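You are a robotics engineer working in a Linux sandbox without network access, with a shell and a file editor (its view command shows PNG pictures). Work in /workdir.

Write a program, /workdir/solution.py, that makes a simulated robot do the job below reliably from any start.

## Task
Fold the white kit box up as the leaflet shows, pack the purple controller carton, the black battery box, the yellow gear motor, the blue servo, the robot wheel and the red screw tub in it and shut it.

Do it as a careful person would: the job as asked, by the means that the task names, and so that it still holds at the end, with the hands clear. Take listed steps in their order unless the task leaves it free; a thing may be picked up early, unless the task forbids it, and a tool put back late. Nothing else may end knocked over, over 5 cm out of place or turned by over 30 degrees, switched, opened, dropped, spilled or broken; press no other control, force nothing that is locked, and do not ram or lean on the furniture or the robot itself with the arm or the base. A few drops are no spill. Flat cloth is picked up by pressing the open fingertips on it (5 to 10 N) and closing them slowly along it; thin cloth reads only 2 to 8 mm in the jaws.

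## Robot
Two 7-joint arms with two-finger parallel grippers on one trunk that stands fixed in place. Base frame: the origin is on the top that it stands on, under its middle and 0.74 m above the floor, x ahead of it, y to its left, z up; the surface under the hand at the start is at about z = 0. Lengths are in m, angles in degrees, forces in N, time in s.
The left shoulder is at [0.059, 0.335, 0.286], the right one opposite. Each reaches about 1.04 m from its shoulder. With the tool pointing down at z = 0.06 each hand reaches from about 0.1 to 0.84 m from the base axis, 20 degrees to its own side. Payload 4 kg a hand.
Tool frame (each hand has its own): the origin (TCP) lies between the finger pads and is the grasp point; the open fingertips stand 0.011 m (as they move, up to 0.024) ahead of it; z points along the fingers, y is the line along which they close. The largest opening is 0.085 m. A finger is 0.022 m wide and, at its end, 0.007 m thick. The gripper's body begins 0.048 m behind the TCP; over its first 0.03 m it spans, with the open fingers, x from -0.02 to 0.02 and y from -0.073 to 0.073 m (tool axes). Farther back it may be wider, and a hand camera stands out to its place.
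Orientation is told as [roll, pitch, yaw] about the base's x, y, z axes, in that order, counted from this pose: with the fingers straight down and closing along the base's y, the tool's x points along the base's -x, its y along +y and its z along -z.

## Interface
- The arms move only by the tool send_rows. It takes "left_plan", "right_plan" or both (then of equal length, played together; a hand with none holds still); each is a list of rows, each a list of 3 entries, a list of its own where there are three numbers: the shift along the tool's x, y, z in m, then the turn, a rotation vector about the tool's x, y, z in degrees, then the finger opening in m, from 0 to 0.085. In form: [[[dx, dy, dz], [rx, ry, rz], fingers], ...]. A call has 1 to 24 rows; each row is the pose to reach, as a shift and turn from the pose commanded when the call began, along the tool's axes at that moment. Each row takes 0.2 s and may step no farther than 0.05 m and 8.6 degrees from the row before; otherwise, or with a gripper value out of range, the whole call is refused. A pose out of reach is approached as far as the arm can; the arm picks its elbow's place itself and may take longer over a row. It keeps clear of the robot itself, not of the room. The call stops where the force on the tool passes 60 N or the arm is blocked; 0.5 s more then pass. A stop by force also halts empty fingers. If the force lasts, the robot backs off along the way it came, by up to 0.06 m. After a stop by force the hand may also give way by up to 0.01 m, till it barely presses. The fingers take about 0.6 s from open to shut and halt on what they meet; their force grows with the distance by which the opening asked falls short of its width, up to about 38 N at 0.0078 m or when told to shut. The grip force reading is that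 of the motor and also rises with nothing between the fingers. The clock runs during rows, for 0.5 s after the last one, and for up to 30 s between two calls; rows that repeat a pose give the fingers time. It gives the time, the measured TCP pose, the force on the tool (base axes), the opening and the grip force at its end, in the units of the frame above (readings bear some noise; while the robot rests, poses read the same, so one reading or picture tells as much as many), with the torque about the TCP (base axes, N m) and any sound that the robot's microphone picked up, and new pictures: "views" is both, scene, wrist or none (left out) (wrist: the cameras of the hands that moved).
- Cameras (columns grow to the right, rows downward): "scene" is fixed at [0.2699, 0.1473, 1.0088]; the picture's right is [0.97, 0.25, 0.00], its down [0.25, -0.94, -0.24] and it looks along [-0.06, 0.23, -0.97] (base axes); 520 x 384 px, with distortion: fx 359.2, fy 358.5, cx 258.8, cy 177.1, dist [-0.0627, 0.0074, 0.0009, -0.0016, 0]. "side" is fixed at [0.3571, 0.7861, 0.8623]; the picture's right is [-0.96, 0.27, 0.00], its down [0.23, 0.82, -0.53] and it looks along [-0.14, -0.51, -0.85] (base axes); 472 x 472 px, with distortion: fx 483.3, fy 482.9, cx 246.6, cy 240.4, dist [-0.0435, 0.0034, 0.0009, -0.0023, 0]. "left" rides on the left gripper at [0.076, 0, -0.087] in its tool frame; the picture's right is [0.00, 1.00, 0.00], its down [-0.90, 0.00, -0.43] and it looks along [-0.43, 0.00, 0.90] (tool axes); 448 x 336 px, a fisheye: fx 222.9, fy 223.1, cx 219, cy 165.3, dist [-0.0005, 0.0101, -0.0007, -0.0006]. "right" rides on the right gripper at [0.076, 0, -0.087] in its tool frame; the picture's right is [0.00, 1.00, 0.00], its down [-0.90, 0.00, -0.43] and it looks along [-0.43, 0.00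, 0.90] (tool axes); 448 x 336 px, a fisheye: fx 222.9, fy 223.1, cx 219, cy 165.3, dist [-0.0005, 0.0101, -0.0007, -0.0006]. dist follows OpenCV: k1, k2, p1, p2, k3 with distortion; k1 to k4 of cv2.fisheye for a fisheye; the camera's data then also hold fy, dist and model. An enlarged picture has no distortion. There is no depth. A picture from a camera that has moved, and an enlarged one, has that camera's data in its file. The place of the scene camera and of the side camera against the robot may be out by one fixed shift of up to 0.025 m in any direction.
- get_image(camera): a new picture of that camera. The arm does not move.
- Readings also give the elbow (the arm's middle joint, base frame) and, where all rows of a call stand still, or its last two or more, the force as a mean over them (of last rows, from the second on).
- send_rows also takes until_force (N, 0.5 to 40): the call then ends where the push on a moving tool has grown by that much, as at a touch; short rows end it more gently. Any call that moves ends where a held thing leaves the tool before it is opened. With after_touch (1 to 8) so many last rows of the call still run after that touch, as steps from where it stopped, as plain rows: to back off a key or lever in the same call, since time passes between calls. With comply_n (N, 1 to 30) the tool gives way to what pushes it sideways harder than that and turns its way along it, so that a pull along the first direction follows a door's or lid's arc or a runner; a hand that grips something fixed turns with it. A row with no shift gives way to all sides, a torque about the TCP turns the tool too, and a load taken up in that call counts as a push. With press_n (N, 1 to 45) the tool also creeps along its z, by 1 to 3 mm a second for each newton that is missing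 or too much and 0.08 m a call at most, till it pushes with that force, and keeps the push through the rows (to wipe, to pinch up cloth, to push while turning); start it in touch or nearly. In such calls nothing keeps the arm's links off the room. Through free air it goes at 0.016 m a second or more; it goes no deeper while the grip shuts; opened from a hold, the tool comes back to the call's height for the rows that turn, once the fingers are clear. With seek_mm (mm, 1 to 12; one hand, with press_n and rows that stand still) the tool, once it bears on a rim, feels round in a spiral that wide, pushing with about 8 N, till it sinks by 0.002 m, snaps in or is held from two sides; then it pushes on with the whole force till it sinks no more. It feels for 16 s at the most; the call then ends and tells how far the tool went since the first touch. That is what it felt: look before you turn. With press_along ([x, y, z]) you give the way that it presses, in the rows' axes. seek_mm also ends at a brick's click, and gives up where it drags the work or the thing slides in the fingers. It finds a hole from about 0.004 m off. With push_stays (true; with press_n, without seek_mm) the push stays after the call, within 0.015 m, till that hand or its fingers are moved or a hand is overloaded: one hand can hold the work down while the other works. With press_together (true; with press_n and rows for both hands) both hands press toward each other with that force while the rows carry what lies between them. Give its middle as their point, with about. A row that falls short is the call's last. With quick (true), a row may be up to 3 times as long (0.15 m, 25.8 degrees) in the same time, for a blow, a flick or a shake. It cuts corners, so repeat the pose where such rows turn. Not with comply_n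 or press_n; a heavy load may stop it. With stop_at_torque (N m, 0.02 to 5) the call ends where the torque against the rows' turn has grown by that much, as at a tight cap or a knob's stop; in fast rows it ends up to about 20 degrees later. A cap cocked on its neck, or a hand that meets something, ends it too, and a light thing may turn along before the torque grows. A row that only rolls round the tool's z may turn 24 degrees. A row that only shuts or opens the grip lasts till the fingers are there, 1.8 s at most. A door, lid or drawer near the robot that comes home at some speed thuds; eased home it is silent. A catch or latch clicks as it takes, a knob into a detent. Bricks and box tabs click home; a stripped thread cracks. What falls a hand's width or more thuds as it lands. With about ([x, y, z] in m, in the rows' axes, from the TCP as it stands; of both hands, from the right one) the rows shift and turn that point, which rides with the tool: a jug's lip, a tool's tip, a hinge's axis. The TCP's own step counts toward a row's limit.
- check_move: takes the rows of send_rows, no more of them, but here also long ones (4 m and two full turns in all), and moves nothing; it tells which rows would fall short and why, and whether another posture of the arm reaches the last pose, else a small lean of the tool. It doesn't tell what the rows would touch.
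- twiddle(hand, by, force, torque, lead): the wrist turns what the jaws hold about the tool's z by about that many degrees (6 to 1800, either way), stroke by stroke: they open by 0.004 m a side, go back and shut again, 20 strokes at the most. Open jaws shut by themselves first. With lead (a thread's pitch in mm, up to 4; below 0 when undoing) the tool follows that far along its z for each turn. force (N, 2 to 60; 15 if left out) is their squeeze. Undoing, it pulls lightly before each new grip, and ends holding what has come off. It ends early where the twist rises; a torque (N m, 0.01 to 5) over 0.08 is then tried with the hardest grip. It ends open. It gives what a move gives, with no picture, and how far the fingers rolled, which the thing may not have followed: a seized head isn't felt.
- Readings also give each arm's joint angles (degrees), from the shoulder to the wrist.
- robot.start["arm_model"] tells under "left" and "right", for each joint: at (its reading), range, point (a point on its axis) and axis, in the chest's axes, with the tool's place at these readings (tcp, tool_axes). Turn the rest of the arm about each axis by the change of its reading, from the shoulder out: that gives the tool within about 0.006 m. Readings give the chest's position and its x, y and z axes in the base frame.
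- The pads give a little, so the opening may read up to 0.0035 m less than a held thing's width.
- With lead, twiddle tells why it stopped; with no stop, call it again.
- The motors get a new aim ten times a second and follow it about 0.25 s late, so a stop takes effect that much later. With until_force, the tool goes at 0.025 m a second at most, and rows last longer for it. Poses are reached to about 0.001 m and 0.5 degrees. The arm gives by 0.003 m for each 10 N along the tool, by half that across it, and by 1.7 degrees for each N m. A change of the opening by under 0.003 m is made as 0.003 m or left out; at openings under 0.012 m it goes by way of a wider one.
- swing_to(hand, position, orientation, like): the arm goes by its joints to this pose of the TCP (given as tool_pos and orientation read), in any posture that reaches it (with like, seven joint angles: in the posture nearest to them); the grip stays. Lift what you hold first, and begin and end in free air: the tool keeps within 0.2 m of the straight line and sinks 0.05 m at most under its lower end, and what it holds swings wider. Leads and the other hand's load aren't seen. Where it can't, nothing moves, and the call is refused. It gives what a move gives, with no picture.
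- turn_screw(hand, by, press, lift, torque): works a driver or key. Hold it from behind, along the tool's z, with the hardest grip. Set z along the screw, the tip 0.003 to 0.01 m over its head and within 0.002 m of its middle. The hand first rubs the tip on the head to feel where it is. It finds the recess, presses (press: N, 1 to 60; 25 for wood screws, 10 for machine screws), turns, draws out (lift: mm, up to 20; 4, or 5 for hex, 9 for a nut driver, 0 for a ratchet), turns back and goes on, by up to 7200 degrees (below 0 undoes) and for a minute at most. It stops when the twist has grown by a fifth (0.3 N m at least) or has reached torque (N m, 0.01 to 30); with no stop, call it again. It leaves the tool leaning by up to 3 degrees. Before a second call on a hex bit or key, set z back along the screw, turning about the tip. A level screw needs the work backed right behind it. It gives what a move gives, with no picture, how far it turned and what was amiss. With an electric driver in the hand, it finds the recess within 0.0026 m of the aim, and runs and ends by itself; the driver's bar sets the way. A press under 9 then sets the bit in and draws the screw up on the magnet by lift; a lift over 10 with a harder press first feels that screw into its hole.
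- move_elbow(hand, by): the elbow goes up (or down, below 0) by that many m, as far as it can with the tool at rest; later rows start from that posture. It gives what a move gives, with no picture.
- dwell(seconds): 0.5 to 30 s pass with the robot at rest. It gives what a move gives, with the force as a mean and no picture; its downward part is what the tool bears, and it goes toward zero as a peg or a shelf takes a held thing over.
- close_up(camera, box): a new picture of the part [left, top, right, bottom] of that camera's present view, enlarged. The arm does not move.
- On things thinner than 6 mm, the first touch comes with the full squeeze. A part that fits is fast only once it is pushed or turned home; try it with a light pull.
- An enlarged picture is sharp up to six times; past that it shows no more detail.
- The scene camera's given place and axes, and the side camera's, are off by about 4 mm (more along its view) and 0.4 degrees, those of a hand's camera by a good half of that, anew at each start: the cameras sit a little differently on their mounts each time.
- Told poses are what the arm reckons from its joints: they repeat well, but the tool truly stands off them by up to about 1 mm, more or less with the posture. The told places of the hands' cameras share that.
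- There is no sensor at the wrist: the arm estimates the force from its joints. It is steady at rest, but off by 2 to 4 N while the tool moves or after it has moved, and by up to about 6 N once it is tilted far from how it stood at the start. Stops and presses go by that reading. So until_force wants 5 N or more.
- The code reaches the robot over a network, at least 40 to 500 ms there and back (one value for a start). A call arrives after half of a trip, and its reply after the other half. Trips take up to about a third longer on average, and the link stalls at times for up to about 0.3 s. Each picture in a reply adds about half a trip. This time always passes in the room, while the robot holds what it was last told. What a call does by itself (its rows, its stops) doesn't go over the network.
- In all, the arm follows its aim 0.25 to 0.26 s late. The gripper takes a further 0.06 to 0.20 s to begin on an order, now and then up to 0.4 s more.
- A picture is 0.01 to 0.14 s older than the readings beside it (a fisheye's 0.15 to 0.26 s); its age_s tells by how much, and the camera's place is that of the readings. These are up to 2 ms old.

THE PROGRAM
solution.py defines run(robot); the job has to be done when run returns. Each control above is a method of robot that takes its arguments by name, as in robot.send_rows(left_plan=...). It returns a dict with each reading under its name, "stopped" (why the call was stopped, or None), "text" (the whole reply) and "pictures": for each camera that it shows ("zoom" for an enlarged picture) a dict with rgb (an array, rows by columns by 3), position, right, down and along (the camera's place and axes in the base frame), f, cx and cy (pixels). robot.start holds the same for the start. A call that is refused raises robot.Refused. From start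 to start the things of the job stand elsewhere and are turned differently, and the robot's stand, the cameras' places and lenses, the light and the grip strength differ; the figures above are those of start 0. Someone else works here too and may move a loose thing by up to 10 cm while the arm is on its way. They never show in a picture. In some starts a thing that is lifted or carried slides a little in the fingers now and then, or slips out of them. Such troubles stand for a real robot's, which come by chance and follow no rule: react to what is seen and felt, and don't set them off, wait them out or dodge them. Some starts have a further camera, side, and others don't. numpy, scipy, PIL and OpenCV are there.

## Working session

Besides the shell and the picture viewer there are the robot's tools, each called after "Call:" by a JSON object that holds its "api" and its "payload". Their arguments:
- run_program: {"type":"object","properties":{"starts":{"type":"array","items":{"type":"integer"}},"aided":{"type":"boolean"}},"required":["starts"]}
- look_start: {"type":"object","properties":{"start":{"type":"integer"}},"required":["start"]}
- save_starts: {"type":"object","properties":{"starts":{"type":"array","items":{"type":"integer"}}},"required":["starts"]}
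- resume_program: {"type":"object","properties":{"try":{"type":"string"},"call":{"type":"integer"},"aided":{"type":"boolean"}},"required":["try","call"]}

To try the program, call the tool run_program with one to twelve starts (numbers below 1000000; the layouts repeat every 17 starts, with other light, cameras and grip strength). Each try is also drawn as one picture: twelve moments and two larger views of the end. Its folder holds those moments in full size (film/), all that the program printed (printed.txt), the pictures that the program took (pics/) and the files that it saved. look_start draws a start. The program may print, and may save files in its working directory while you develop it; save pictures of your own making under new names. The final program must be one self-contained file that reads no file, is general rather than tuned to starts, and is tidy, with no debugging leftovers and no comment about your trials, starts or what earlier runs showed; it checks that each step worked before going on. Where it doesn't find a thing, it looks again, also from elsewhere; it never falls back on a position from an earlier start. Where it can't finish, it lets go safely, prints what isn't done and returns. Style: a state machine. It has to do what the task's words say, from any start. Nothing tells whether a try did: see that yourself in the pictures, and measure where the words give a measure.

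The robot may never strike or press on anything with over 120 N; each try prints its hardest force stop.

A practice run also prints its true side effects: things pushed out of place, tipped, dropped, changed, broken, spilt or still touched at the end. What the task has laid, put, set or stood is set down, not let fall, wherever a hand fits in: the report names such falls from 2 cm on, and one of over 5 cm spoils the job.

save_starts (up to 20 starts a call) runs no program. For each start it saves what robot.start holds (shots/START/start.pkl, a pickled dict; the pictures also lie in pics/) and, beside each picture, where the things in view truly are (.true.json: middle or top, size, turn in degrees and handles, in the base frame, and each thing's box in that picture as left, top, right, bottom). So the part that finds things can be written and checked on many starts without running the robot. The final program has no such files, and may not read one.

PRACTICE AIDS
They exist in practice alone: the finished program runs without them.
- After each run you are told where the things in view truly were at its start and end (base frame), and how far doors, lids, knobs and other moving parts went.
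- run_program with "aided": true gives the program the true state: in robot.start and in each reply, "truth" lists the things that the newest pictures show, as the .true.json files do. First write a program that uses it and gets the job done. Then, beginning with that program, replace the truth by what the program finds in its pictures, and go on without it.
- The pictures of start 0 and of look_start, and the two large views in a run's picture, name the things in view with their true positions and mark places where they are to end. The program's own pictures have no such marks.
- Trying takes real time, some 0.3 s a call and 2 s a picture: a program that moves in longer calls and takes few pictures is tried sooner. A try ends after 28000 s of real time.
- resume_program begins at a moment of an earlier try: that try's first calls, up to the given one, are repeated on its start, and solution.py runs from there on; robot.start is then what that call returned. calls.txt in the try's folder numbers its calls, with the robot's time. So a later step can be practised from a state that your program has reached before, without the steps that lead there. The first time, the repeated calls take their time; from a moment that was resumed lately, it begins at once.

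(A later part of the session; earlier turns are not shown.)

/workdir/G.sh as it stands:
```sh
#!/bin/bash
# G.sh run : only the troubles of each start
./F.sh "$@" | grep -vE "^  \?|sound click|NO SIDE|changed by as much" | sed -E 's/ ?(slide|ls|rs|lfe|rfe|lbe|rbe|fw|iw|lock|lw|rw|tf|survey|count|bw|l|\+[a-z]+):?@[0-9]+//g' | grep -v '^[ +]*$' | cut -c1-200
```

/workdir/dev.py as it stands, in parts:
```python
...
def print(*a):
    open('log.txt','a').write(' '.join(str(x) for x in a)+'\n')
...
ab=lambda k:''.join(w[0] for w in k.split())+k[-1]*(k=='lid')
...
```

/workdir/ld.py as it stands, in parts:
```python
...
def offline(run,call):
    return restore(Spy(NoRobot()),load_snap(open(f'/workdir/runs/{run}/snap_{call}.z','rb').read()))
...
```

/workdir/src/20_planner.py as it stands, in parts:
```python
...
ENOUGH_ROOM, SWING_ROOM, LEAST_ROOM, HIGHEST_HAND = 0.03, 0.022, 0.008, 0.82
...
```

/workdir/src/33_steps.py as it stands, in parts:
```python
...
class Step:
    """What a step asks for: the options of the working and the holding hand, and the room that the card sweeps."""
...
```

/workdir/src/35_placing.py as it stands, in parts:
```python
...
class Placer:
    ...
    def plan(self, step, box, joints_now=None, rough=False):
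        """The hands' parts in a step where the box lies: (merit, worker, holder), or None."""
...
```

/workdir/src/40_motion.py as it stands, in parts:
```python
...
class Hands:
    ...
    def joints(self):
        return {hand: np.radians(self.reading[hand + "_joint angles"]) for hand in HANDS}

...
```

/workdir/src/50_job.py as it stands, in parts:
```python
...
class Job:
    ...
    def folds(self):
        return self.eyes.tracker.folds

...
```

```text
truly, at the start (base frame, m): white kit box middle [0.108, 0.122, 0.001], turned 124.0 degrees; purple controller carton middle [0.405, 0.376, 0.013], turned -133.0 degrees; white kit box inside top [0.107, 0.121, 0.002], turned 124.0 degrees; black battery box middle [0.344, 0.313, 0.013], turned -136.0 degrees; yellow gear motor middle [0.35, 0.429, 0.014], turned -132.0 degrees; blue servo middle [0.291, 0.364, 0.012], turned -135.0 degrees; robot wheel middle [0.295, 0.482, 0.013], turned -131.0 degrees; red screw tub middle [0.234, 0.418, 0.014], turned -134.0 degrees; box leaflet middle [0.257, -0.102, 0.133], turned -146.0 degrees; white kit box left front ear middle [0.264, 0.073, 0.001], turned to -0.0 degrees (shut 90.0, open 0.0); white kit box left side middle [0.18, 0.016, 0.001], turned to 0.0 degrees (shut 90.0, open 0.0); white kit box inner wall middle [0.24, 0.211, 0.001], turned to -0.0 degrees (shut 90.0, open 0.0); white kit box wall top middle [0.216, 0.195, 0.001], turned to -0.0 degrees (shut 90.0, open 0.0); white kit box front wall middle [0.192, 0.179, 0.001], turned to -0.0 degrees (shut 90.0, open 0.0); goods tray middle [0.32, 0.397, 0.005], turned -134.0 degrees; yellow polishing cloth middle [0.554, 0.238, 0.018], its own corners [[0.592, 0.172, 0.001], [0.662, 0.221, 0.007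], [0.478, 0.282, 0.001], [0.459, 0.156, 0.001]], 29% lying open
truly, at the end (base frame, m): white kit box middle [-0.063, 0.151, 0.001], turned 52.0 degrees; purple controller carton middle [-0.015, 0.173, 0.011], turned 142.0 degrees; white kit box inside top [-0.064, 0.151, 0.002], turned 52.0 degrees; black battery box middle [-0.118, 0.128, 0.011], turned -35.0 degrees; yellow gear motor middle [-0.052, 0.144, 0.012], turned 135.0 degrees; blue servo middle [-0.057, 0.213, 0.01], turned -39.0 degrees; robot wheel middle [-0.072, 0.099, 0.011], turned 67.0 degrees; red screw tub middle [-0.093, 0.173, 0.012], turned -34.0 degrees; white kit box wall top middle [-0.006, 0.106, 0.054], turned to 93.7 degrees (shut 90.0, open 0.0); white kit box front wall middle [-0.004, 0.105, 0.028], turned to 89.5 degrees (shut 90.0, open 0.0); white kit box lid flap middle [-0.011, 0.11, 0.03], turned to 87.0 degrees (shut 90.0, open 0.0); white kit box inner wall middle [-0.008, 0.108, 0.028], turned to 85.6 degrees (shut 90.0, open 0.0); white kit box right front ear middle [0.038, 0.163, 0.028], turned to 89.6 degrees (shut 90.0, open 0.0); white kit box left front ear middle [-0.05, 0.05, 0.027], turned to 89.6 degrees (shut 90.0, open 0.0); white kit box lid middle [-0.068, 0.154, 0.053], turned to 92.9 degrees (shut 90.0, open 0.0); white kit box right lid wing middle [-0.006, 0.228, 0.032], turned to 92.5 degrees (shut 90.0, open 0.0)
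truly, parts that move: white kit box left front ear turns from 90 (shut) to 0 (open) degrees: -0 at the start, -77.1 to 172 on the way, 89.6 at the end; white kit box left side turns from 90 (shut) to 0 (open) degrees: 0 at the start, 0 to 165.3 on the way, 89.9 at the end; white kit box inner wall turns from 90 (shut) to 0 (open) degrees: -0 at the start, -0 to 105.5 on the way, 85.6 at the end; white kit box wall top turns from 90 (shut) to 0 (open) degrees: -0 at the start, -0 to 96.3 on the way, 93.7 at the end; white kit box front wall turns from 90 (shut) to 0 (open) degrees: -0 at the start, -0 to 90.5 on the way, 89.5 at the end; white kit box left back ear turns from 90 (shut) to 0 (open) degrees: 0 at the start, -82 to 172 on the way, 90.5 at the end; white kit box back wall turns from 90 (shut) to 0 (open) degrees: -0 at the start, -0.3 to 90.5 on the way, 89.2 at the end; white kit box right back ear turns from 90 (shut) to 0 (open) degrees: 0 at the start, -76.1 to 172 on the way, 90.2 at the end

start 1016: the program ran to its end; ended at 1217 s after 654 calls; force stops 0; side effects: none; picture: runs/079_start1016/film.png
truly, at the start (base frame, m): white kit box middle [0.116, 0.126, 0.001], turned 113.0 degrees; purple controller carton middle [0.416, 0.439, 0.013], turned -118.0 degrees; white kit box inside top [0.115, 0.125, 0.002], turned 113.0 degrees; black battery box middle [0.373, 0.362, 0.013], turned -121.0 degrees; yellow gear motor middle [0.35, 0.476, 0.014], turned -117.0 degrees; blue servo middle [0.308, 0.398, 0.012], turned -120.0 degrees; robot wheel middle [0.283, 0.513, 0.013], turned -116.0 degrees; red screw tub middle [0.24, 0.436, 0.014], turned -119.0 degrees; box leaflet middle [0.365, -0.054, 0.133],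 turned -135.0 degrees; white kit box left front ear middle [0.259, 0.048, 0.001], turned to -0.0 degrees (shut 90.0, open 0.0); goods tray middle [0.328, 0.437, 0.005], turned -119.0 degrees; white kit box inner wall middle [0.263, 0.187, 0.001], turned to -0.0 degrees (shut 90.0, open 0.0); white kit box wall top middle [0.236, 0.176, 0.001], turned to -0.0 degrees (shut 90.0, open 0.0); white kit box front wall middle [0.21, 0.165, 0.001], turned to -0.0 degrees (shut 90.0, open 0.0); white kit box left side middle [0.166, 0.008, 0.001], turned to 0.0 degrees (shut 90.0, open 0.0); yellow polishing cloth middle [0.554, 0.238, 0.018], its own corners [[0.592, 0.172, 0.001], [0.662, 0.221, 0.007], [0.478, 0.282, 0.001], [0.459, 0.156, 0.001]], 29% lying open
truly, at the end (base frame, m): white kit box wall top middle [0.06, 0.159, 0.054], turned to 91.4 degrees (shut 90.0, open 0.0); white kit box lid flap middle [0.054, 0.16, 0.035], turned to 89.0 degrees (shut 90.0, open 0.0); white kit box front wall middle [0.062, 0.159, 0.028], turned to 89.5 degrees (shut 90.0, open 0.0); white kit box lid middle [-0.017, 0.171, 0.056], turned to 90.7 degrees (shut 90.0, open 0.0); white kit box right lid wing middle [0.002, 0.266, 0.035], turned to 91.3 degrees (shut 90.0, open 0.0); white kit box back wall middle [-0.086, 0.182, 0.028], turned to 87.9 degrees (shut 90.0, open 0.0); white kit box right side middle [0.004, 0.27, 0.028], turned to 89.6 degrees (shut 90.0, open 0.0); white kit box left side middle [-0.027, 0.071, 0.028], turned to 90.0 degrees (shut 90.0, open 0.0); box leaflet middle [0.365, -0.054, 0.133], turned -135.0 degrees; goods tray middle [0.328, 0.437, 0.005], turned -119.0 degrees
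truly, parts that move: white kit box left front ear turns from 90 (shut) to 0 (open) degrees: -0 at the start, -76.1 to 172 on the way, 89.6 at the end; white kit box inner wall turns from 90 (shut) to 0 (open) degrees: -0 at the start, -0 to 105.6 on the way, 87.8 at the end; white kit box wall top turns from 90 (shut) to 0 (open) degrees: -0 at the start, -0 to 93.9 on the way, 91.4 at the end; white kit box front wall turns from 90 (shut) to 0 (open) degrees: -0 at the start, -0 to 90.5 on the way, 89.5 at the end; white kit box left side turns from 90 (shut) to 0 (open) degrees: 0 at the start, 0 to 165.2 on the way, 90 at the end; white kit box right front ear turns from 90 (shut) to 0 (open) degrees: -0 at the start, -73.6 to 172 on the way, 89.6 at the end; white kit box back wall turns from 90 (shut) to 0 (open) degrees: -0 at the start, -0.2 to 90.5 on the way, 87.9 at the end; white kit box right side turns from 90 (shut) to 0 (open) degrees: 0 at the start, 0 to 164.4 on the way, 89.6 at the end

start 1019: the program ran to its end; ended at 1235 s after 664 calls; force stops 5, the hardest at 74 N; side effects: none; picture: runs/079_start1019/film.png
truly, at the start (base frame, m): white kit box middle [0.209, 0.176, 0.001], turned 139.0 degrees; purple controller carton middle [0.471, 0.452, 0.013], turned -145.0 degrees; white kit box inside top [0.208, 0.175, 0.002], turned 139.0 degrees; black battery box middle [0.398, 0.403, 0.013], turned -148.0 degrees; yellow gear motor middle [0.428, 0.515, 0.014], turned -144.0 degrees; blue servo middle [0.356, 0.464, 0.012], turned -147.0 degrees; robot wheel middle [0.386, 0.578, 0.013], turned -143.0 degrees; red screw tub middle [0.313, 0.529, 0.014], turned -146.0 degrees; box leaflet middle [0.384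, -0.043, 0.133], turned -135.0 degrees; white kit box left side middle [0.306, 0.093, 0.001], turned to 0.0 degrees (shut 90.0, open 0.0); white kit box left back ear middle [0.24, 0.017, 0.001], turned to 0.0 degrees (shut 90.0, open 0.0); white kit box left front ear middle [0.372, 0.17, 0.001], turned to -0.0 degrees (shut 90.0, open 0.0); goods tray middle [0.392, 0.49, 0.005], turned -146.0 degrees; white kit box left lid wing middle [0.167, -0.054, 0.001], turned to 0.0 degrees (shut 90.0, open 0.0); white kit box back wall middle [0.143, 0.099, 0.001], turned to -0.0 degrees (shut 90.0, open 0.0); white kit box front wall middle [0.275, 0.253, 0.001], turned to -0.0 degrees (shut 90.0, open 0.0)
truly, at the end (base frame, m): white kit box middle [0.221, 0.115, 0.001], turned -34.0 degrees; white kit box inside top [0.222, 0.116, 0.002], turned -34.0 degrees; white kit box wall top middle [0.181, 0.055, 0.054], turned to 89.9 degrees (shut 90.0, open 0.0); white kit box lid flap middle [0.184, 0.06, 0.033], turned to 88.3 degrees (shut 90.0, open 0.0); white kit box front wall middle [0.179, 0.053, 0.028], turned to 89.5 degrees (shut 90.0, open 0.0); white kit box inner wall middle [0.182, 0.057, 0.028], turned to 89.4 degrees (shut 90.0, open 0.0); white kit box lid middle [0.224, 0.12, 0.055], turned to 91.4 degrees (shut 90.0, open 0.0); white kit box left lid wing middle [0.141, 0.17, 0.034], turned to 91.9 degrees (shut 90.0, open 0.0); white kit box right lid wing middle [0.302, 0.063, 0.034], turned to 91.8 degrees (shut 90.0, open 0.0); white kit box left side middle [0.137, 0.171, 0.028], turned to 89.7 degrees (shut 90.0, open 0.0); white kit box back wall middle [0.263, 0.178, 0.028], turned to 87.8 degrees (shut 90.0, open 0.0); white kit box right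 side middle [0.305, 0.059, 0.028], turned to 89.8 degrees (shut 90.0, open 0.0); box leaflet middle [0.385, -0.043, 0.133], turned -135.0 degrees; goods tray middle [0.392, 0.49, 0.005], turned -146.0 degrees; yellow polishing cloth middle [0.624, 0.309, 0.018], its own corners [[0.663, 0.242, 0.001], [0.733, 0.291, 0.007], [0.549, 0.353, 0.001], [0.529, 0.226, 0.001]], 29% lying open
truly, parts that move: white kit box left side turns from 90 (shut) to 0 (open) degrees: 0 at the start, 0 to 165.1 on the way, 89.7 at the end; white kit box left back ear turns from 90 (shut) to 0 (open) degrees: 0 at the start, -82 to 172 on the way, 91.3 at the end; white kit box left front ear turns from 90 (shut) to 0 (open) degrees: -0 at the start, -75.4 to 172 on the way, 89.6 at the end; white kit box left lid wing turns from 90 (shut) to 0 (open) degrees: 0 at the start, 0 to 172 on the way, 91.9 at the end; white kit box back wall turns from 90 (shut) to 0 (open) degrees: -0 at the start, -0.2 to 90.5 on the way, 87.8 at the end; white kit box front wall turns from 90 (shut) to 0 (open) degrees: -0 at the start, -0 to 90.5 on the way, 89.5 at the end; white kit box inner wall turns from 90 (shut) to 0 (open) degrees: -0 at the start, -0 to 125.7 on the way, 89.4 at the end; white kit box wall top turns from 90 (shut) to 0 (open) degrees: -0 at the start, -0 to 91.6 on the way, 89.9 at the end
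```

```bash
cd /workdir; ./G.sh 079 | cut -c1-200 | head -90; grep -h -A8 "forced redo" runs/079*/log.txt | grep "\->" | cut -c1-120
```

```text
# runs/079_start1003 
 seek:@362 
  The box is folded, packed and shut.
  END t=1185
# runs/079_start1006 
  REDO right side
  forced redo right side
 seek:@300 
 seek:@368 
  The box is folded, packed and shut.
  END t=997
# runs/079_start1008 
  REDO right side
  forced redo right side
  inner wall: a pose is out of reach
 recover:@330 
  !!-> FAILED fw=44/? wt=32/? iw=13/? pinch None moved 3,0  votes [    0 -3393 -4810 -9878]
 give_up:@407 
  Not done: inner wall, left wing, right wing, tuck flap, back wall, purple controller carton, black battery box, yellow gear motor, blue servo, robot wheel, red screw tub, lid
  END t=918
# runs/079_start1010 
  REDO left side
  forced redo left side
 seek:@292 
  The box is folded, packed and shut.
  END t=968
# runs/079_start1011 
  !!-> FAILED rs=81/? rfe=-36/? rbe=-35/? pinch None moved 0,0  votes [-13124 -11718  -8229  -5019  -1656   -864      0]
  !!-> FAILED rbe=-3/? pinch 0.0027 moved 0,0  votes [-1089  -677     0  -205  -270  -337  -311]
  !!-> FAILED rfe=2/? pinch 0.0024 moved 1,-1  votes [-3720 -2741     0  -985 -1073 -1272 -1184]
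  !!-> FAILED rfe=19/? pinch 0.0044 moved 2,0  votes [-3554 -3006 -1369     0  -159  -366  -280]
 seek:@442 
  The box is folded, packed and shut.
  END t=1092
# runs/079_start1012 
  REDO right side
  forced redo right side
  inner wall: a pose is out of reach
 recover:@289 
 seek:@450 
  The box is folded, packed and shut.
  END t=1225
# runs/079_start1013 
  !!-> FAILED rw=0/? pinch None moved 0,0  votes [    0  -920 -1562 -1998 -4185 -2982]
 seek:@299 
  The box is folded, packed and shut.
  END t=897
# runs/079_start1014 
  !!-> FAILED rw=7/? pinch None moved 1,0  votes [    0  -485  -689  -406 -3821 -1740]
 seek:@309 
  The box is folded, packed and shut.
  END t=1019
# runs/079_start1015 
  REDO left side
  forced redo left side
 seek:@448 
  The box is folded, packed and shut.
  END t=1488
# runs/079_start1016 
 seek:@473 
  The box is folded, packed and shut.
  END t=1216
# runs/079_start1019 
  REDO right side
  forced redo right side
  stopped send_rows stopped in row 6 (left hand): the force on the tool passed its limit at 64 N (the readings are from after the stop); the commanded pose is now the measured one
  front wall: stopped in row 6 (left hand): the force on the tool passed its limit at 64 N (the readings are from after the stop); the commanded pose is now the measured one
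 recover:@229 
  stopped send_rows stopped in row 5 (left hand): the force on the tool passed its limit at 74 N (the readings are from after the stop); the commanded pose is now the measured one
  front wall: stopped in row 5 (left hand): the force on the tool passed its limit at 74 N (the readings are from after the stop); the commanded pose is now the measured one
 recover:@243 
  stopped send_rows stopped in row 5 (left hand): the force on the tool passed its limit at 73 N (the readings are from after the stop); the commanded pose is now the measured one
  front wall: stopped in row 5 (left hand): the force on the tool passed its limit at 73 N (the readings are from after the stop); the commanded pose is now the measured one
 recover:@257 
  stopped send_rows stopped in row 5 (left hand): the force on the tool passed its limit at 67 N (the readings are from after the stop); the commanded pose is now the measured one
  front wall: stopped in row 5 (left hand): the force on the tool passed its limit at 67 N (the readings are from after the stop); the commanded pose is now the measured one
 recover:@271 
  stopped send_rows stopped in row 5 (left hand): the force on the tool passed its limit at 64 N (the readings are from after the stop); the commanded pose is now the measured one
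  front wall: stopped in row 5 (left hand): the force on the tool passed its limit at 64 N (the readings are from after the stop); the commanded pose is now the measured one
 recover:@285 
  stopped send_rows stopped in row 12 (right hand): the held thing left the tool; the commanded pose is now the measured one
  !!-> FAILED rw=0/? pinch None moved 0,0  votes [    0  -746 -2731 -5068 -5923 -5919]
 seek:@470 
  The box is folded, packed and shut.
  END t=1234
# runs/079_start194 
  REDO left side
  !!-> FAILED ls=0/? lfe=0/? lbe=0/? pinch None moved 0,0  votes [    0 -3790 -5620 -6745 -6757 -9358 -7759]
  forced redo left side
  !!-> FAILED rbe=52/? pinch 0.002 moved 2,0  votes [-1228  -405   -58   -27     0  -662  -440]
   -> OK rs=92/93 rfe=-41/-41 rbe=-42/-44 pinch None moved 0,0  votes [-13540 -12139  -8726  -6353  -1973   -402      0]
   -> OK ls=90/90 lfe=-38/-38 lbe=-39/-40 pinch None moved 0,0  votes [-5658 -5723 -6007 -3493 -2097 -2081     0]
   -> OK ls=93/93 lfe=-41/-41 lbe=-43/-44 pinch None moved 1,0  votes [-4056 -5572 -5892 -3434 -2147  -849     0]
   -> OK rs=93/92 rfe=-40/-41 rbe=-40/-43 pinch None moved 1,0  votes [-14381 -12217  -8253  -5905  -2067   -345      0]
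```

```bash
cd /workdir && sed -n '/CHECK front wall/,$p' runs/079_start1008/log.txt | cut -c1-170 | head -90
```

```text
CHECK front wall t=633 call=293 
     leriscsi seen box 154,138,125 d0.7 err -0.1,0.2,-0.5 wt=45/32
   -> OK fw=34/39 wt=45/32 iw=5/10 pinch None moved 0,0  votes [-15661 -14838 -12238  -4191      0]
SLIDE inner wall t=633 call=297 
     move ('right', {'wall': 'left side'}, 17, array([0.12 , 0.139]), 71)
     risc seen box 154,138,125 d0.7 err -0.3,0.4,-0.4 wt=45/32 rfe=90/98
     risc seen box 119,136,70 d0.9 err -2.0,-0.6,0.3 wt=44/32 iw=4/10 rfe=90/98
   cpu slide 8
SLIDE inner wall t=666 call=309 
     move ('right', {'wall': 'right side'}, 3, array([0.12 , 0.137]), 75)
     risc seen box 119,137,70 d0.7 err -1.3,-0.4,0.4 wt=44/32 iw=4/10 rfe=90/98
     risc seen box 120,135,75 d1.0 err -1.2,-0.4,0.4 wt=43/32 iw=4/10 rfe=90/98
   cpu slide 8
FOLD inner wall t=689 call=318 m-2 r z[-0.2  0. ] x[1. 0.] @[  60 -105] | l z[ 0.3 -0. ] x[-0. -1.] @[-15  45]
     rilesc seen box 120,135,75 d0.7 err -0.9,-0.4,0.4 wt=43/32 iw=2/10
     ri seen box 119,136,75 d1.0 err -0.6,0.2,0.3 wt=42/32 iw=1/10
LOCK inner wall t=711 call=328 
inner wall: a pose is out of reach
RECOVER inner wall t=719 call=330 
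CHECK inner wall t=727 call=334 
     leriscsi seen box 119,133,75 d0.8 err -0.7,-0.9,0.3 
   -> FAILED fw=44/? wt=32/? iw=13/? pinch None moved 3,0  votes [    0 -3393 -4810 -9878]
SLIDE inner wall t=731 call=339 
     move ('right', {'wall': 'right side'}, 7, array([0.155, 0.133]), 95)
     risc seen box 119,132,75 d0.7 err -0.9,-0.9,0.3 
     risc seen box 154,132,95 d0.9 err -0.2,0.5,0.1 
   cpu slide 9
SLIDE inner wall t=759 call=349 
     move ('right', {'wall': 'right side'}, 3, array([0.172, 0.15 ]), 90)
     risc seen box 154,132,95 d0.8 err -0.2,0.6,0.1 
     risc seen box 171,150,90 d1.0 err 0.1,1.1,0.1 
   cpu slide 10
SLIDE inner wall t=782 call=358 
     move ('right', {'wall': 'right side'}, 3, array([0.154, 0.132]), 95)
     risc seen box 171,150,90 d0.8 err 0.1,1.1,0.2 
     risc seen box 154,132,95 d0.9 err 0.1,0.6,0.0 
   cpu slide 9
SLIDE inner wall t=804 call=366 
     move ('right', {'wall': 'right side'}, 3, array([0.163, 0.141]), 90)
     risc seen box 154,132,95 d0.8 err 0.1,0.6,0.0 
     risc seen box 164,140,90 d1.0 err -0.7,0.7,0.1 
   cpu slide 9
SLIDE inner wall t=824 call=374 
     move ('right', {'wall': 'right side'}, 2, array([0.173, 0.149]), 90)
     risc seen box 164,140,90 d0.8 err -0.6,0.8,0.1 
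     risc seen box 172,148,90 d1.0 err 0.1,0.3,0.1 
   cpu slide 10
SLIDE inner wall t=845 call=382 
     move ('right', {'wall': 'right side'}, 3, array([0.155, 0.13 ]), 95)
     risc seen box 172,148,90 d0.8 err 0.2,0.4,0.1 
     risc seen box 154,129,94 d1.0 err -0.4,0.3,-0.1 
   cpu slide 9
SLIDE inner wall t=866 call=390 
     move ('right', {'wall': 'right side'}, 3, array([0.172, 0.147]), 90)
     risc seen box 154,129,94 d0.8 err -0.3,0.4,-0.1 
     risc seen box 172,146,89 d1.0 err -0.2,0.7,-0.4 
   cpu slide 9
SLIDE inner wall t=890 call=399 
     move ('right', {'wall': 'right side'}, 3, array([0.155, 0.129]), 95)
     risc seen box 172,146,89 d0.8 err -0.1,0.7,-0.4 
     risc seen box 154,128,94 d1.0 err 0.2,0.2,-0.6 
   cpu slide 9
GIVE_UP inner wall t=911 call=407 
Not done: inner wall, left wing, right wing, tuck flap, back wall, purple controller carton, black battery box, yellow gear motor, blue servo, robot wheel, red screw tub,
END t=918
```

```bash
cd /workdir && cat > q47.py <<'E'
from ld import *
for call in (297,309,318,339,349,358,374):
    j=offline('079_start1008',call); b=j.box; n='inner wall'
    st=Step(n,j.folds); ah=j.placer.ahead[n]
    f=lambda p: p and round(p[0]*1000,1)
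    print(call,b.origin[:2].round(3),round(b.yaw),'slides',j.slides,{ab(k):round(v) for k,v in j.folds.items() if abs(v)>3})
    print('   actual+joints',f(j.placer.plan(st,b,j.hands.joints())),'actual',f(j.placer.plan(st,b)),'nominal+joints',f(j.placer.plan(ah,b,j.hands.joints())),'nominal',f(j.placer.plan(ah,b)),'rough',f(j.placer.plan(ah,b,rough=True)),
      'n',(st.work.room>LEAST_ROOM).sum(),(st.hold.room>LEAST_ROOM).sum(),(ah.work.room>LEAST_ROOM).sum(),(ah.hold.room>LEAST_ROOM).sum())
E
python3 q47.py; sed -n '/^class Planner/,/^class Router/p' src/20_planner.py; sed -n '/^def seating_holds/,/^def wall_grips/p' src/30_strokes.py
```

```text
297 [0.155 0.139] 126 slides 0 {'fw': 34, 'wt': 45, 'iw': 5, 'ls': 88, 'lfe': 96, 'lbe': 97, 'rs': 91, 'rfe': 90, 'rbe': 91}
   actual+joints None actual None nominal+joints None nominal None rough None n 68 188 68 204
309 [0.12  0.137] 70 slides 1 {'fw': 36, 'wt': 44, 'iw': 4, 'ls': 89, 'lfe': 96, 'lbe': 97, 'rs': 91, 'rfe': 90, 'rbe': 92}
   actual+joints -0.2 actual 10.9 nominal+joints -0.2 nominal 12.6 rough 12.3 n 68 192 68 204
318 [0.12  0.136] 75 slides 2 {'fw': 36, 'wt': 43, 'iw': 4, 'ls': 87, 'lfe': 96, 'lbe': 99, 'rs': 90, 'rfe': 90, 'rbe': 92}
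   actual+joints -2.4 actual 5.6 nominal+joints -2.4 nominal 5.6 rough 12.6 n 68 192 68 204
339 [0.12  0.133] 75 slides 0 {'fw': 44, 'wt': 32, 'iw': 13, 'ls': 88, 'lfe': 96, 'lbe': 99, 'rs': 91, 'rfe': 97, 'rbe': 91}
   actual+joints 1.6 actual 4.6 nominal+joints 1.6 nominal 4.6 rough 10.1 n 68 192 68 204
349 [0.154 0.133] 95 slides 1 {'fw': 44, 'wt': 32, 'iw': 13, 'ls': 87, 'lfe': 96, 'lbe': 98, 'rs': 90, 'rfe': 97, 'rbe': 91}
   actual+joints None actual 2.0 nominal+joints None nominal 2.0 rough 0.9 n 68 192 68 204
358 [0.172 0.15 ] 90 slides 2 {'fw': 45, 'wt': 30, 'iw': 12, 'ls': 87, 'lfe': 96, 'lbe': 98, 'rs': 90, 'rfe': 97, 'rbe': 91}
   actual+joints None actual 1.2 nominal+joints None nominal 1.2 rough 0.9 n 68 192 68 204
374 [0.164 0.14 ] 90 slides 4 {'fw': 47, 'wt': 28, 'iw': 11, 'ls': 86, 'lfe': 96, 'lbe': 98, 'rs': 90, 'rfe': 97, 'rbe': 91}
   actual+joints -3.1 actual 6.6 nominal+joints -3.1 nominal 8.1 rough 0.9 n 68 192 68 204
class Planner:
    """Chooses hands, leans and elbows that keep clear of the room and of each other."""

    def __init__(self, start):
        self.arms = {hand: Arm(hand, start) for hand in HANDS}
        self.things, self.shunned = {}, {hand: [] for hand in HANDS}
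        self.random = np.random.default_rng(0)

    def without(self, *names):
        """The same planner, blind to things that are to be touched."""
        other = copy.copy(self)
        other.things = {name: thing for name, thing in self.things.items() if name not in names}
        return other

    @property
    def room(self):
        return list(self.things.values())

    def round_arm(self, hand):
        """All that stands still round an arm, apart from its own base."""
        return self.room + POLE + ARM_BASE[OTHER[hand]]

    def survey(self, hand, options, frame, joints_now=None):
        """All that one arm can do of the options."""
        index = np.flatnonzero(options.room > LEAST_ROOM)
        hands = frame(options.spheres[index])
        room = np.minimum(options.room[index], clearance(self.room + STAND, hands, HAND_RADII).min(1, initial=1))
        keep = room > LEAST_ROOM
        count = len(SWIVELS)
        index, hands, room = (np.repeat(a[keep], count, 0) for a in (index, hands, room))
        swivel = np.tile(SWIVELS, len(index) // count)
        joints, limbs, slack = self.arms[hand].inverse(
            frame(options.positions[index]), frame.axes @ options.axes[index], swivel[:, None])
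        jumps = np.abs(np.diff(joints, axis=1)).max((1, 2), initial=0)
        room = np.minimum(room, np.minimum(slack.min(1, initial=1), 0.1 * (1.1 - jumps)))
        keep = room > LEAST_ROOM
        index, hands, room, swivel, joints, limbs = (a[keep] for a in (index, hands, room, swivel, joints, limbs))
        room = np.minimum(room, clearance(self.round_arm(hand), limbs, LIMB_RADII).min(1, initial=1))
        price = options.prices[index] + 0.004 * np.abs(swivel)
        if joints_now is not None:
            price = price + 0.002 * np.abs(joints[:, 0] - joints_now[hand]).max(-1, initial=0)
            for posture in self.shunned[hand]:
                price = price + 0.01 * np.exp(-np.sum((joints[:, 0] - posture) ** 2, -1) / 0.6)
        order = np.argsort(-merit(room, price))
        survey = Survey(hand, options.strokes[index], joints, np.concatenate([hands, limbs], -2), room, price)
        return survey.only(order[room[order] > LEAST_ROOM])

    def alone(self, options, frame, joints_now=None, hands=HANDS):
        """The best way for a single hand, or None."""
        surveys = [self.survey(hand, options, frame, joints_now) for hand in hands]
        return max((survey[0] for survey in surveys if survey), key=lambda c: merit(c.room, c.price), default=None)

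    def together(self, work, hold, frame, joints_now=None, tries=8):
        """The best working and holding hand for a step: (merit, worker, holder), or None."""
        best = None
        for hand in HANDS:
            workers = self.survey(hand, work, frame, joints_now)
            if not workers:
                continue
            holders = self.survey(OTHER[hand], hold, frame, joints_now)
            if not holders:
                continue
            workers, holders = (survey.spread(25 * tries, 0.02) for survey in (workers, holders))
            for worker in workers.spread(tries, 0.07):
                if best and merit(worker.room, worker.price) < best[0]:
                    break
                holder = holders.partner(worker)[1]
                value, worker = workers.partner(holder)
                if value + worker.price + holder.price > LEAST_ROOM and (not best or value > best[0]):
                    best = (value, worker, holder)
        return best

    def gaps(self, hand, joints, width, obstacles, other):
        """How much room an arm has in each of some postures."""
        spheres = self.arms[hand].spheres(joints, width)
        gripper, upper_arm = spheres[:, :len(HAND_RADII)], spheres[:, len(HAND_RADII):len(HAND_RADII) + 4]
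        own = np.linalg.norm(gripper[:, :, None] - upper_arm[:, None], axis=-1) - HAND_RADII[:, None] - LIMB_RADII[3]
        return np.minimum.reduce([
            clearance(self.round_arm(hand) + obstacles, spheres, ARM_RADII), own.min((1, 2)),
            gap_between(spheres, other, ARM_RADII) - 0.008, clearance(ARM_BASE[hand], gripper, HAND_RADII),
            (spheres[..., 2] - ARM_RADII).min(-1) - 0.02, HIGHEST_HAND - gripper[..., 2].max(-1)])

    def rests(self, hand, joints_now, obstacles, keep_off):
        """Raised postures that are out of the way: the handiest, then those that are farther off."""
        now = joints_now[hand]
        joints = np.radians([(j1, j2, 0, j4, 0, min(180 - j2 - j4, 100), 0) for j1 in range(-160, 161, 16)
                             for j2, j4 in ((-35, 120), (-15, 100), (5, 85), (20, 70))]) + now * np.eye(7)[6]
        gap = self.gaps(hand, joints, WIDEST, obstacles, keep_off)
        apart = gap_between(self.arms[hand].spheres(joints, WIDEST), keep_off, ARM_RADII)
        costs = np.abs(joints - now).max(1) - 6 * np.minimum(gap, 0.08) + 99 * (gap < 0.035)
        picks = dict.fromkeys(np.argmin(costs - 10 * np.minimum(apart, wanted)) for wanted in (0.1, 0.2, 0.35))
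        return [joints[i] for i in picks if gap[i] >= 0.035]


class Router:
def seating_holds(obstacles):
    """Hold the floor down, then press on the inner edge of the front wall's top, which sends the tabs home."""
    floor_holds, strokes = ((0.015, 0.045, 22, 0), (0.015, 0.045, 22, -14), (0, 0.05, 10, 20), (0.04, 0.035, 15, 0)), []
    for end, lean, slant, roll in itertools.product((1, -1), (0, 15, 30, 42), (-3, -15), range(0, 360, 90)):
        rolled = turn(Z, roll) @ TOOL_DOWN
        top = vec(end * 0.08, -0.072, 0.0546 + corner_drop(turn(Y, lean) @ rolled))
        for x, y, aside, back in floor_holds:
            low = turn(Y, end * min(lean, aside)) @ turn(X, slant - back) @ rolled
            high = turn(Y, end * lean) @ turn(X, slant) @ rolled
            hold = flat_press(end * x, y, low)
            rows, parts = in_parts(
                hold=hold, cross=hold[1::-1] + [(*(top + 0.04 * Z), 0, 0.025)], hover=[(*(top + 0.006 * Z), 0, EASY)],
                touch=[(*top, 0, SLOW, STEADYING_FORCE)], seat=[(*top, 0, SLOW, SEATING_FORCE)] * 3,
                leave=[(*(top + 0.06 * Z), 0, 0.02)])
            axes = [low] * (len(hold) + 2) + [high] * (len(rows) - len(hold) - 2)
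            strokes.append(Stroke(rows, axes, lean_price(lean, 80) + lean_price(slant, 35), **parts))
    return Options(strokes).avoiding(obstacles, keys=slice(2))


def wall_grips(folds):
```

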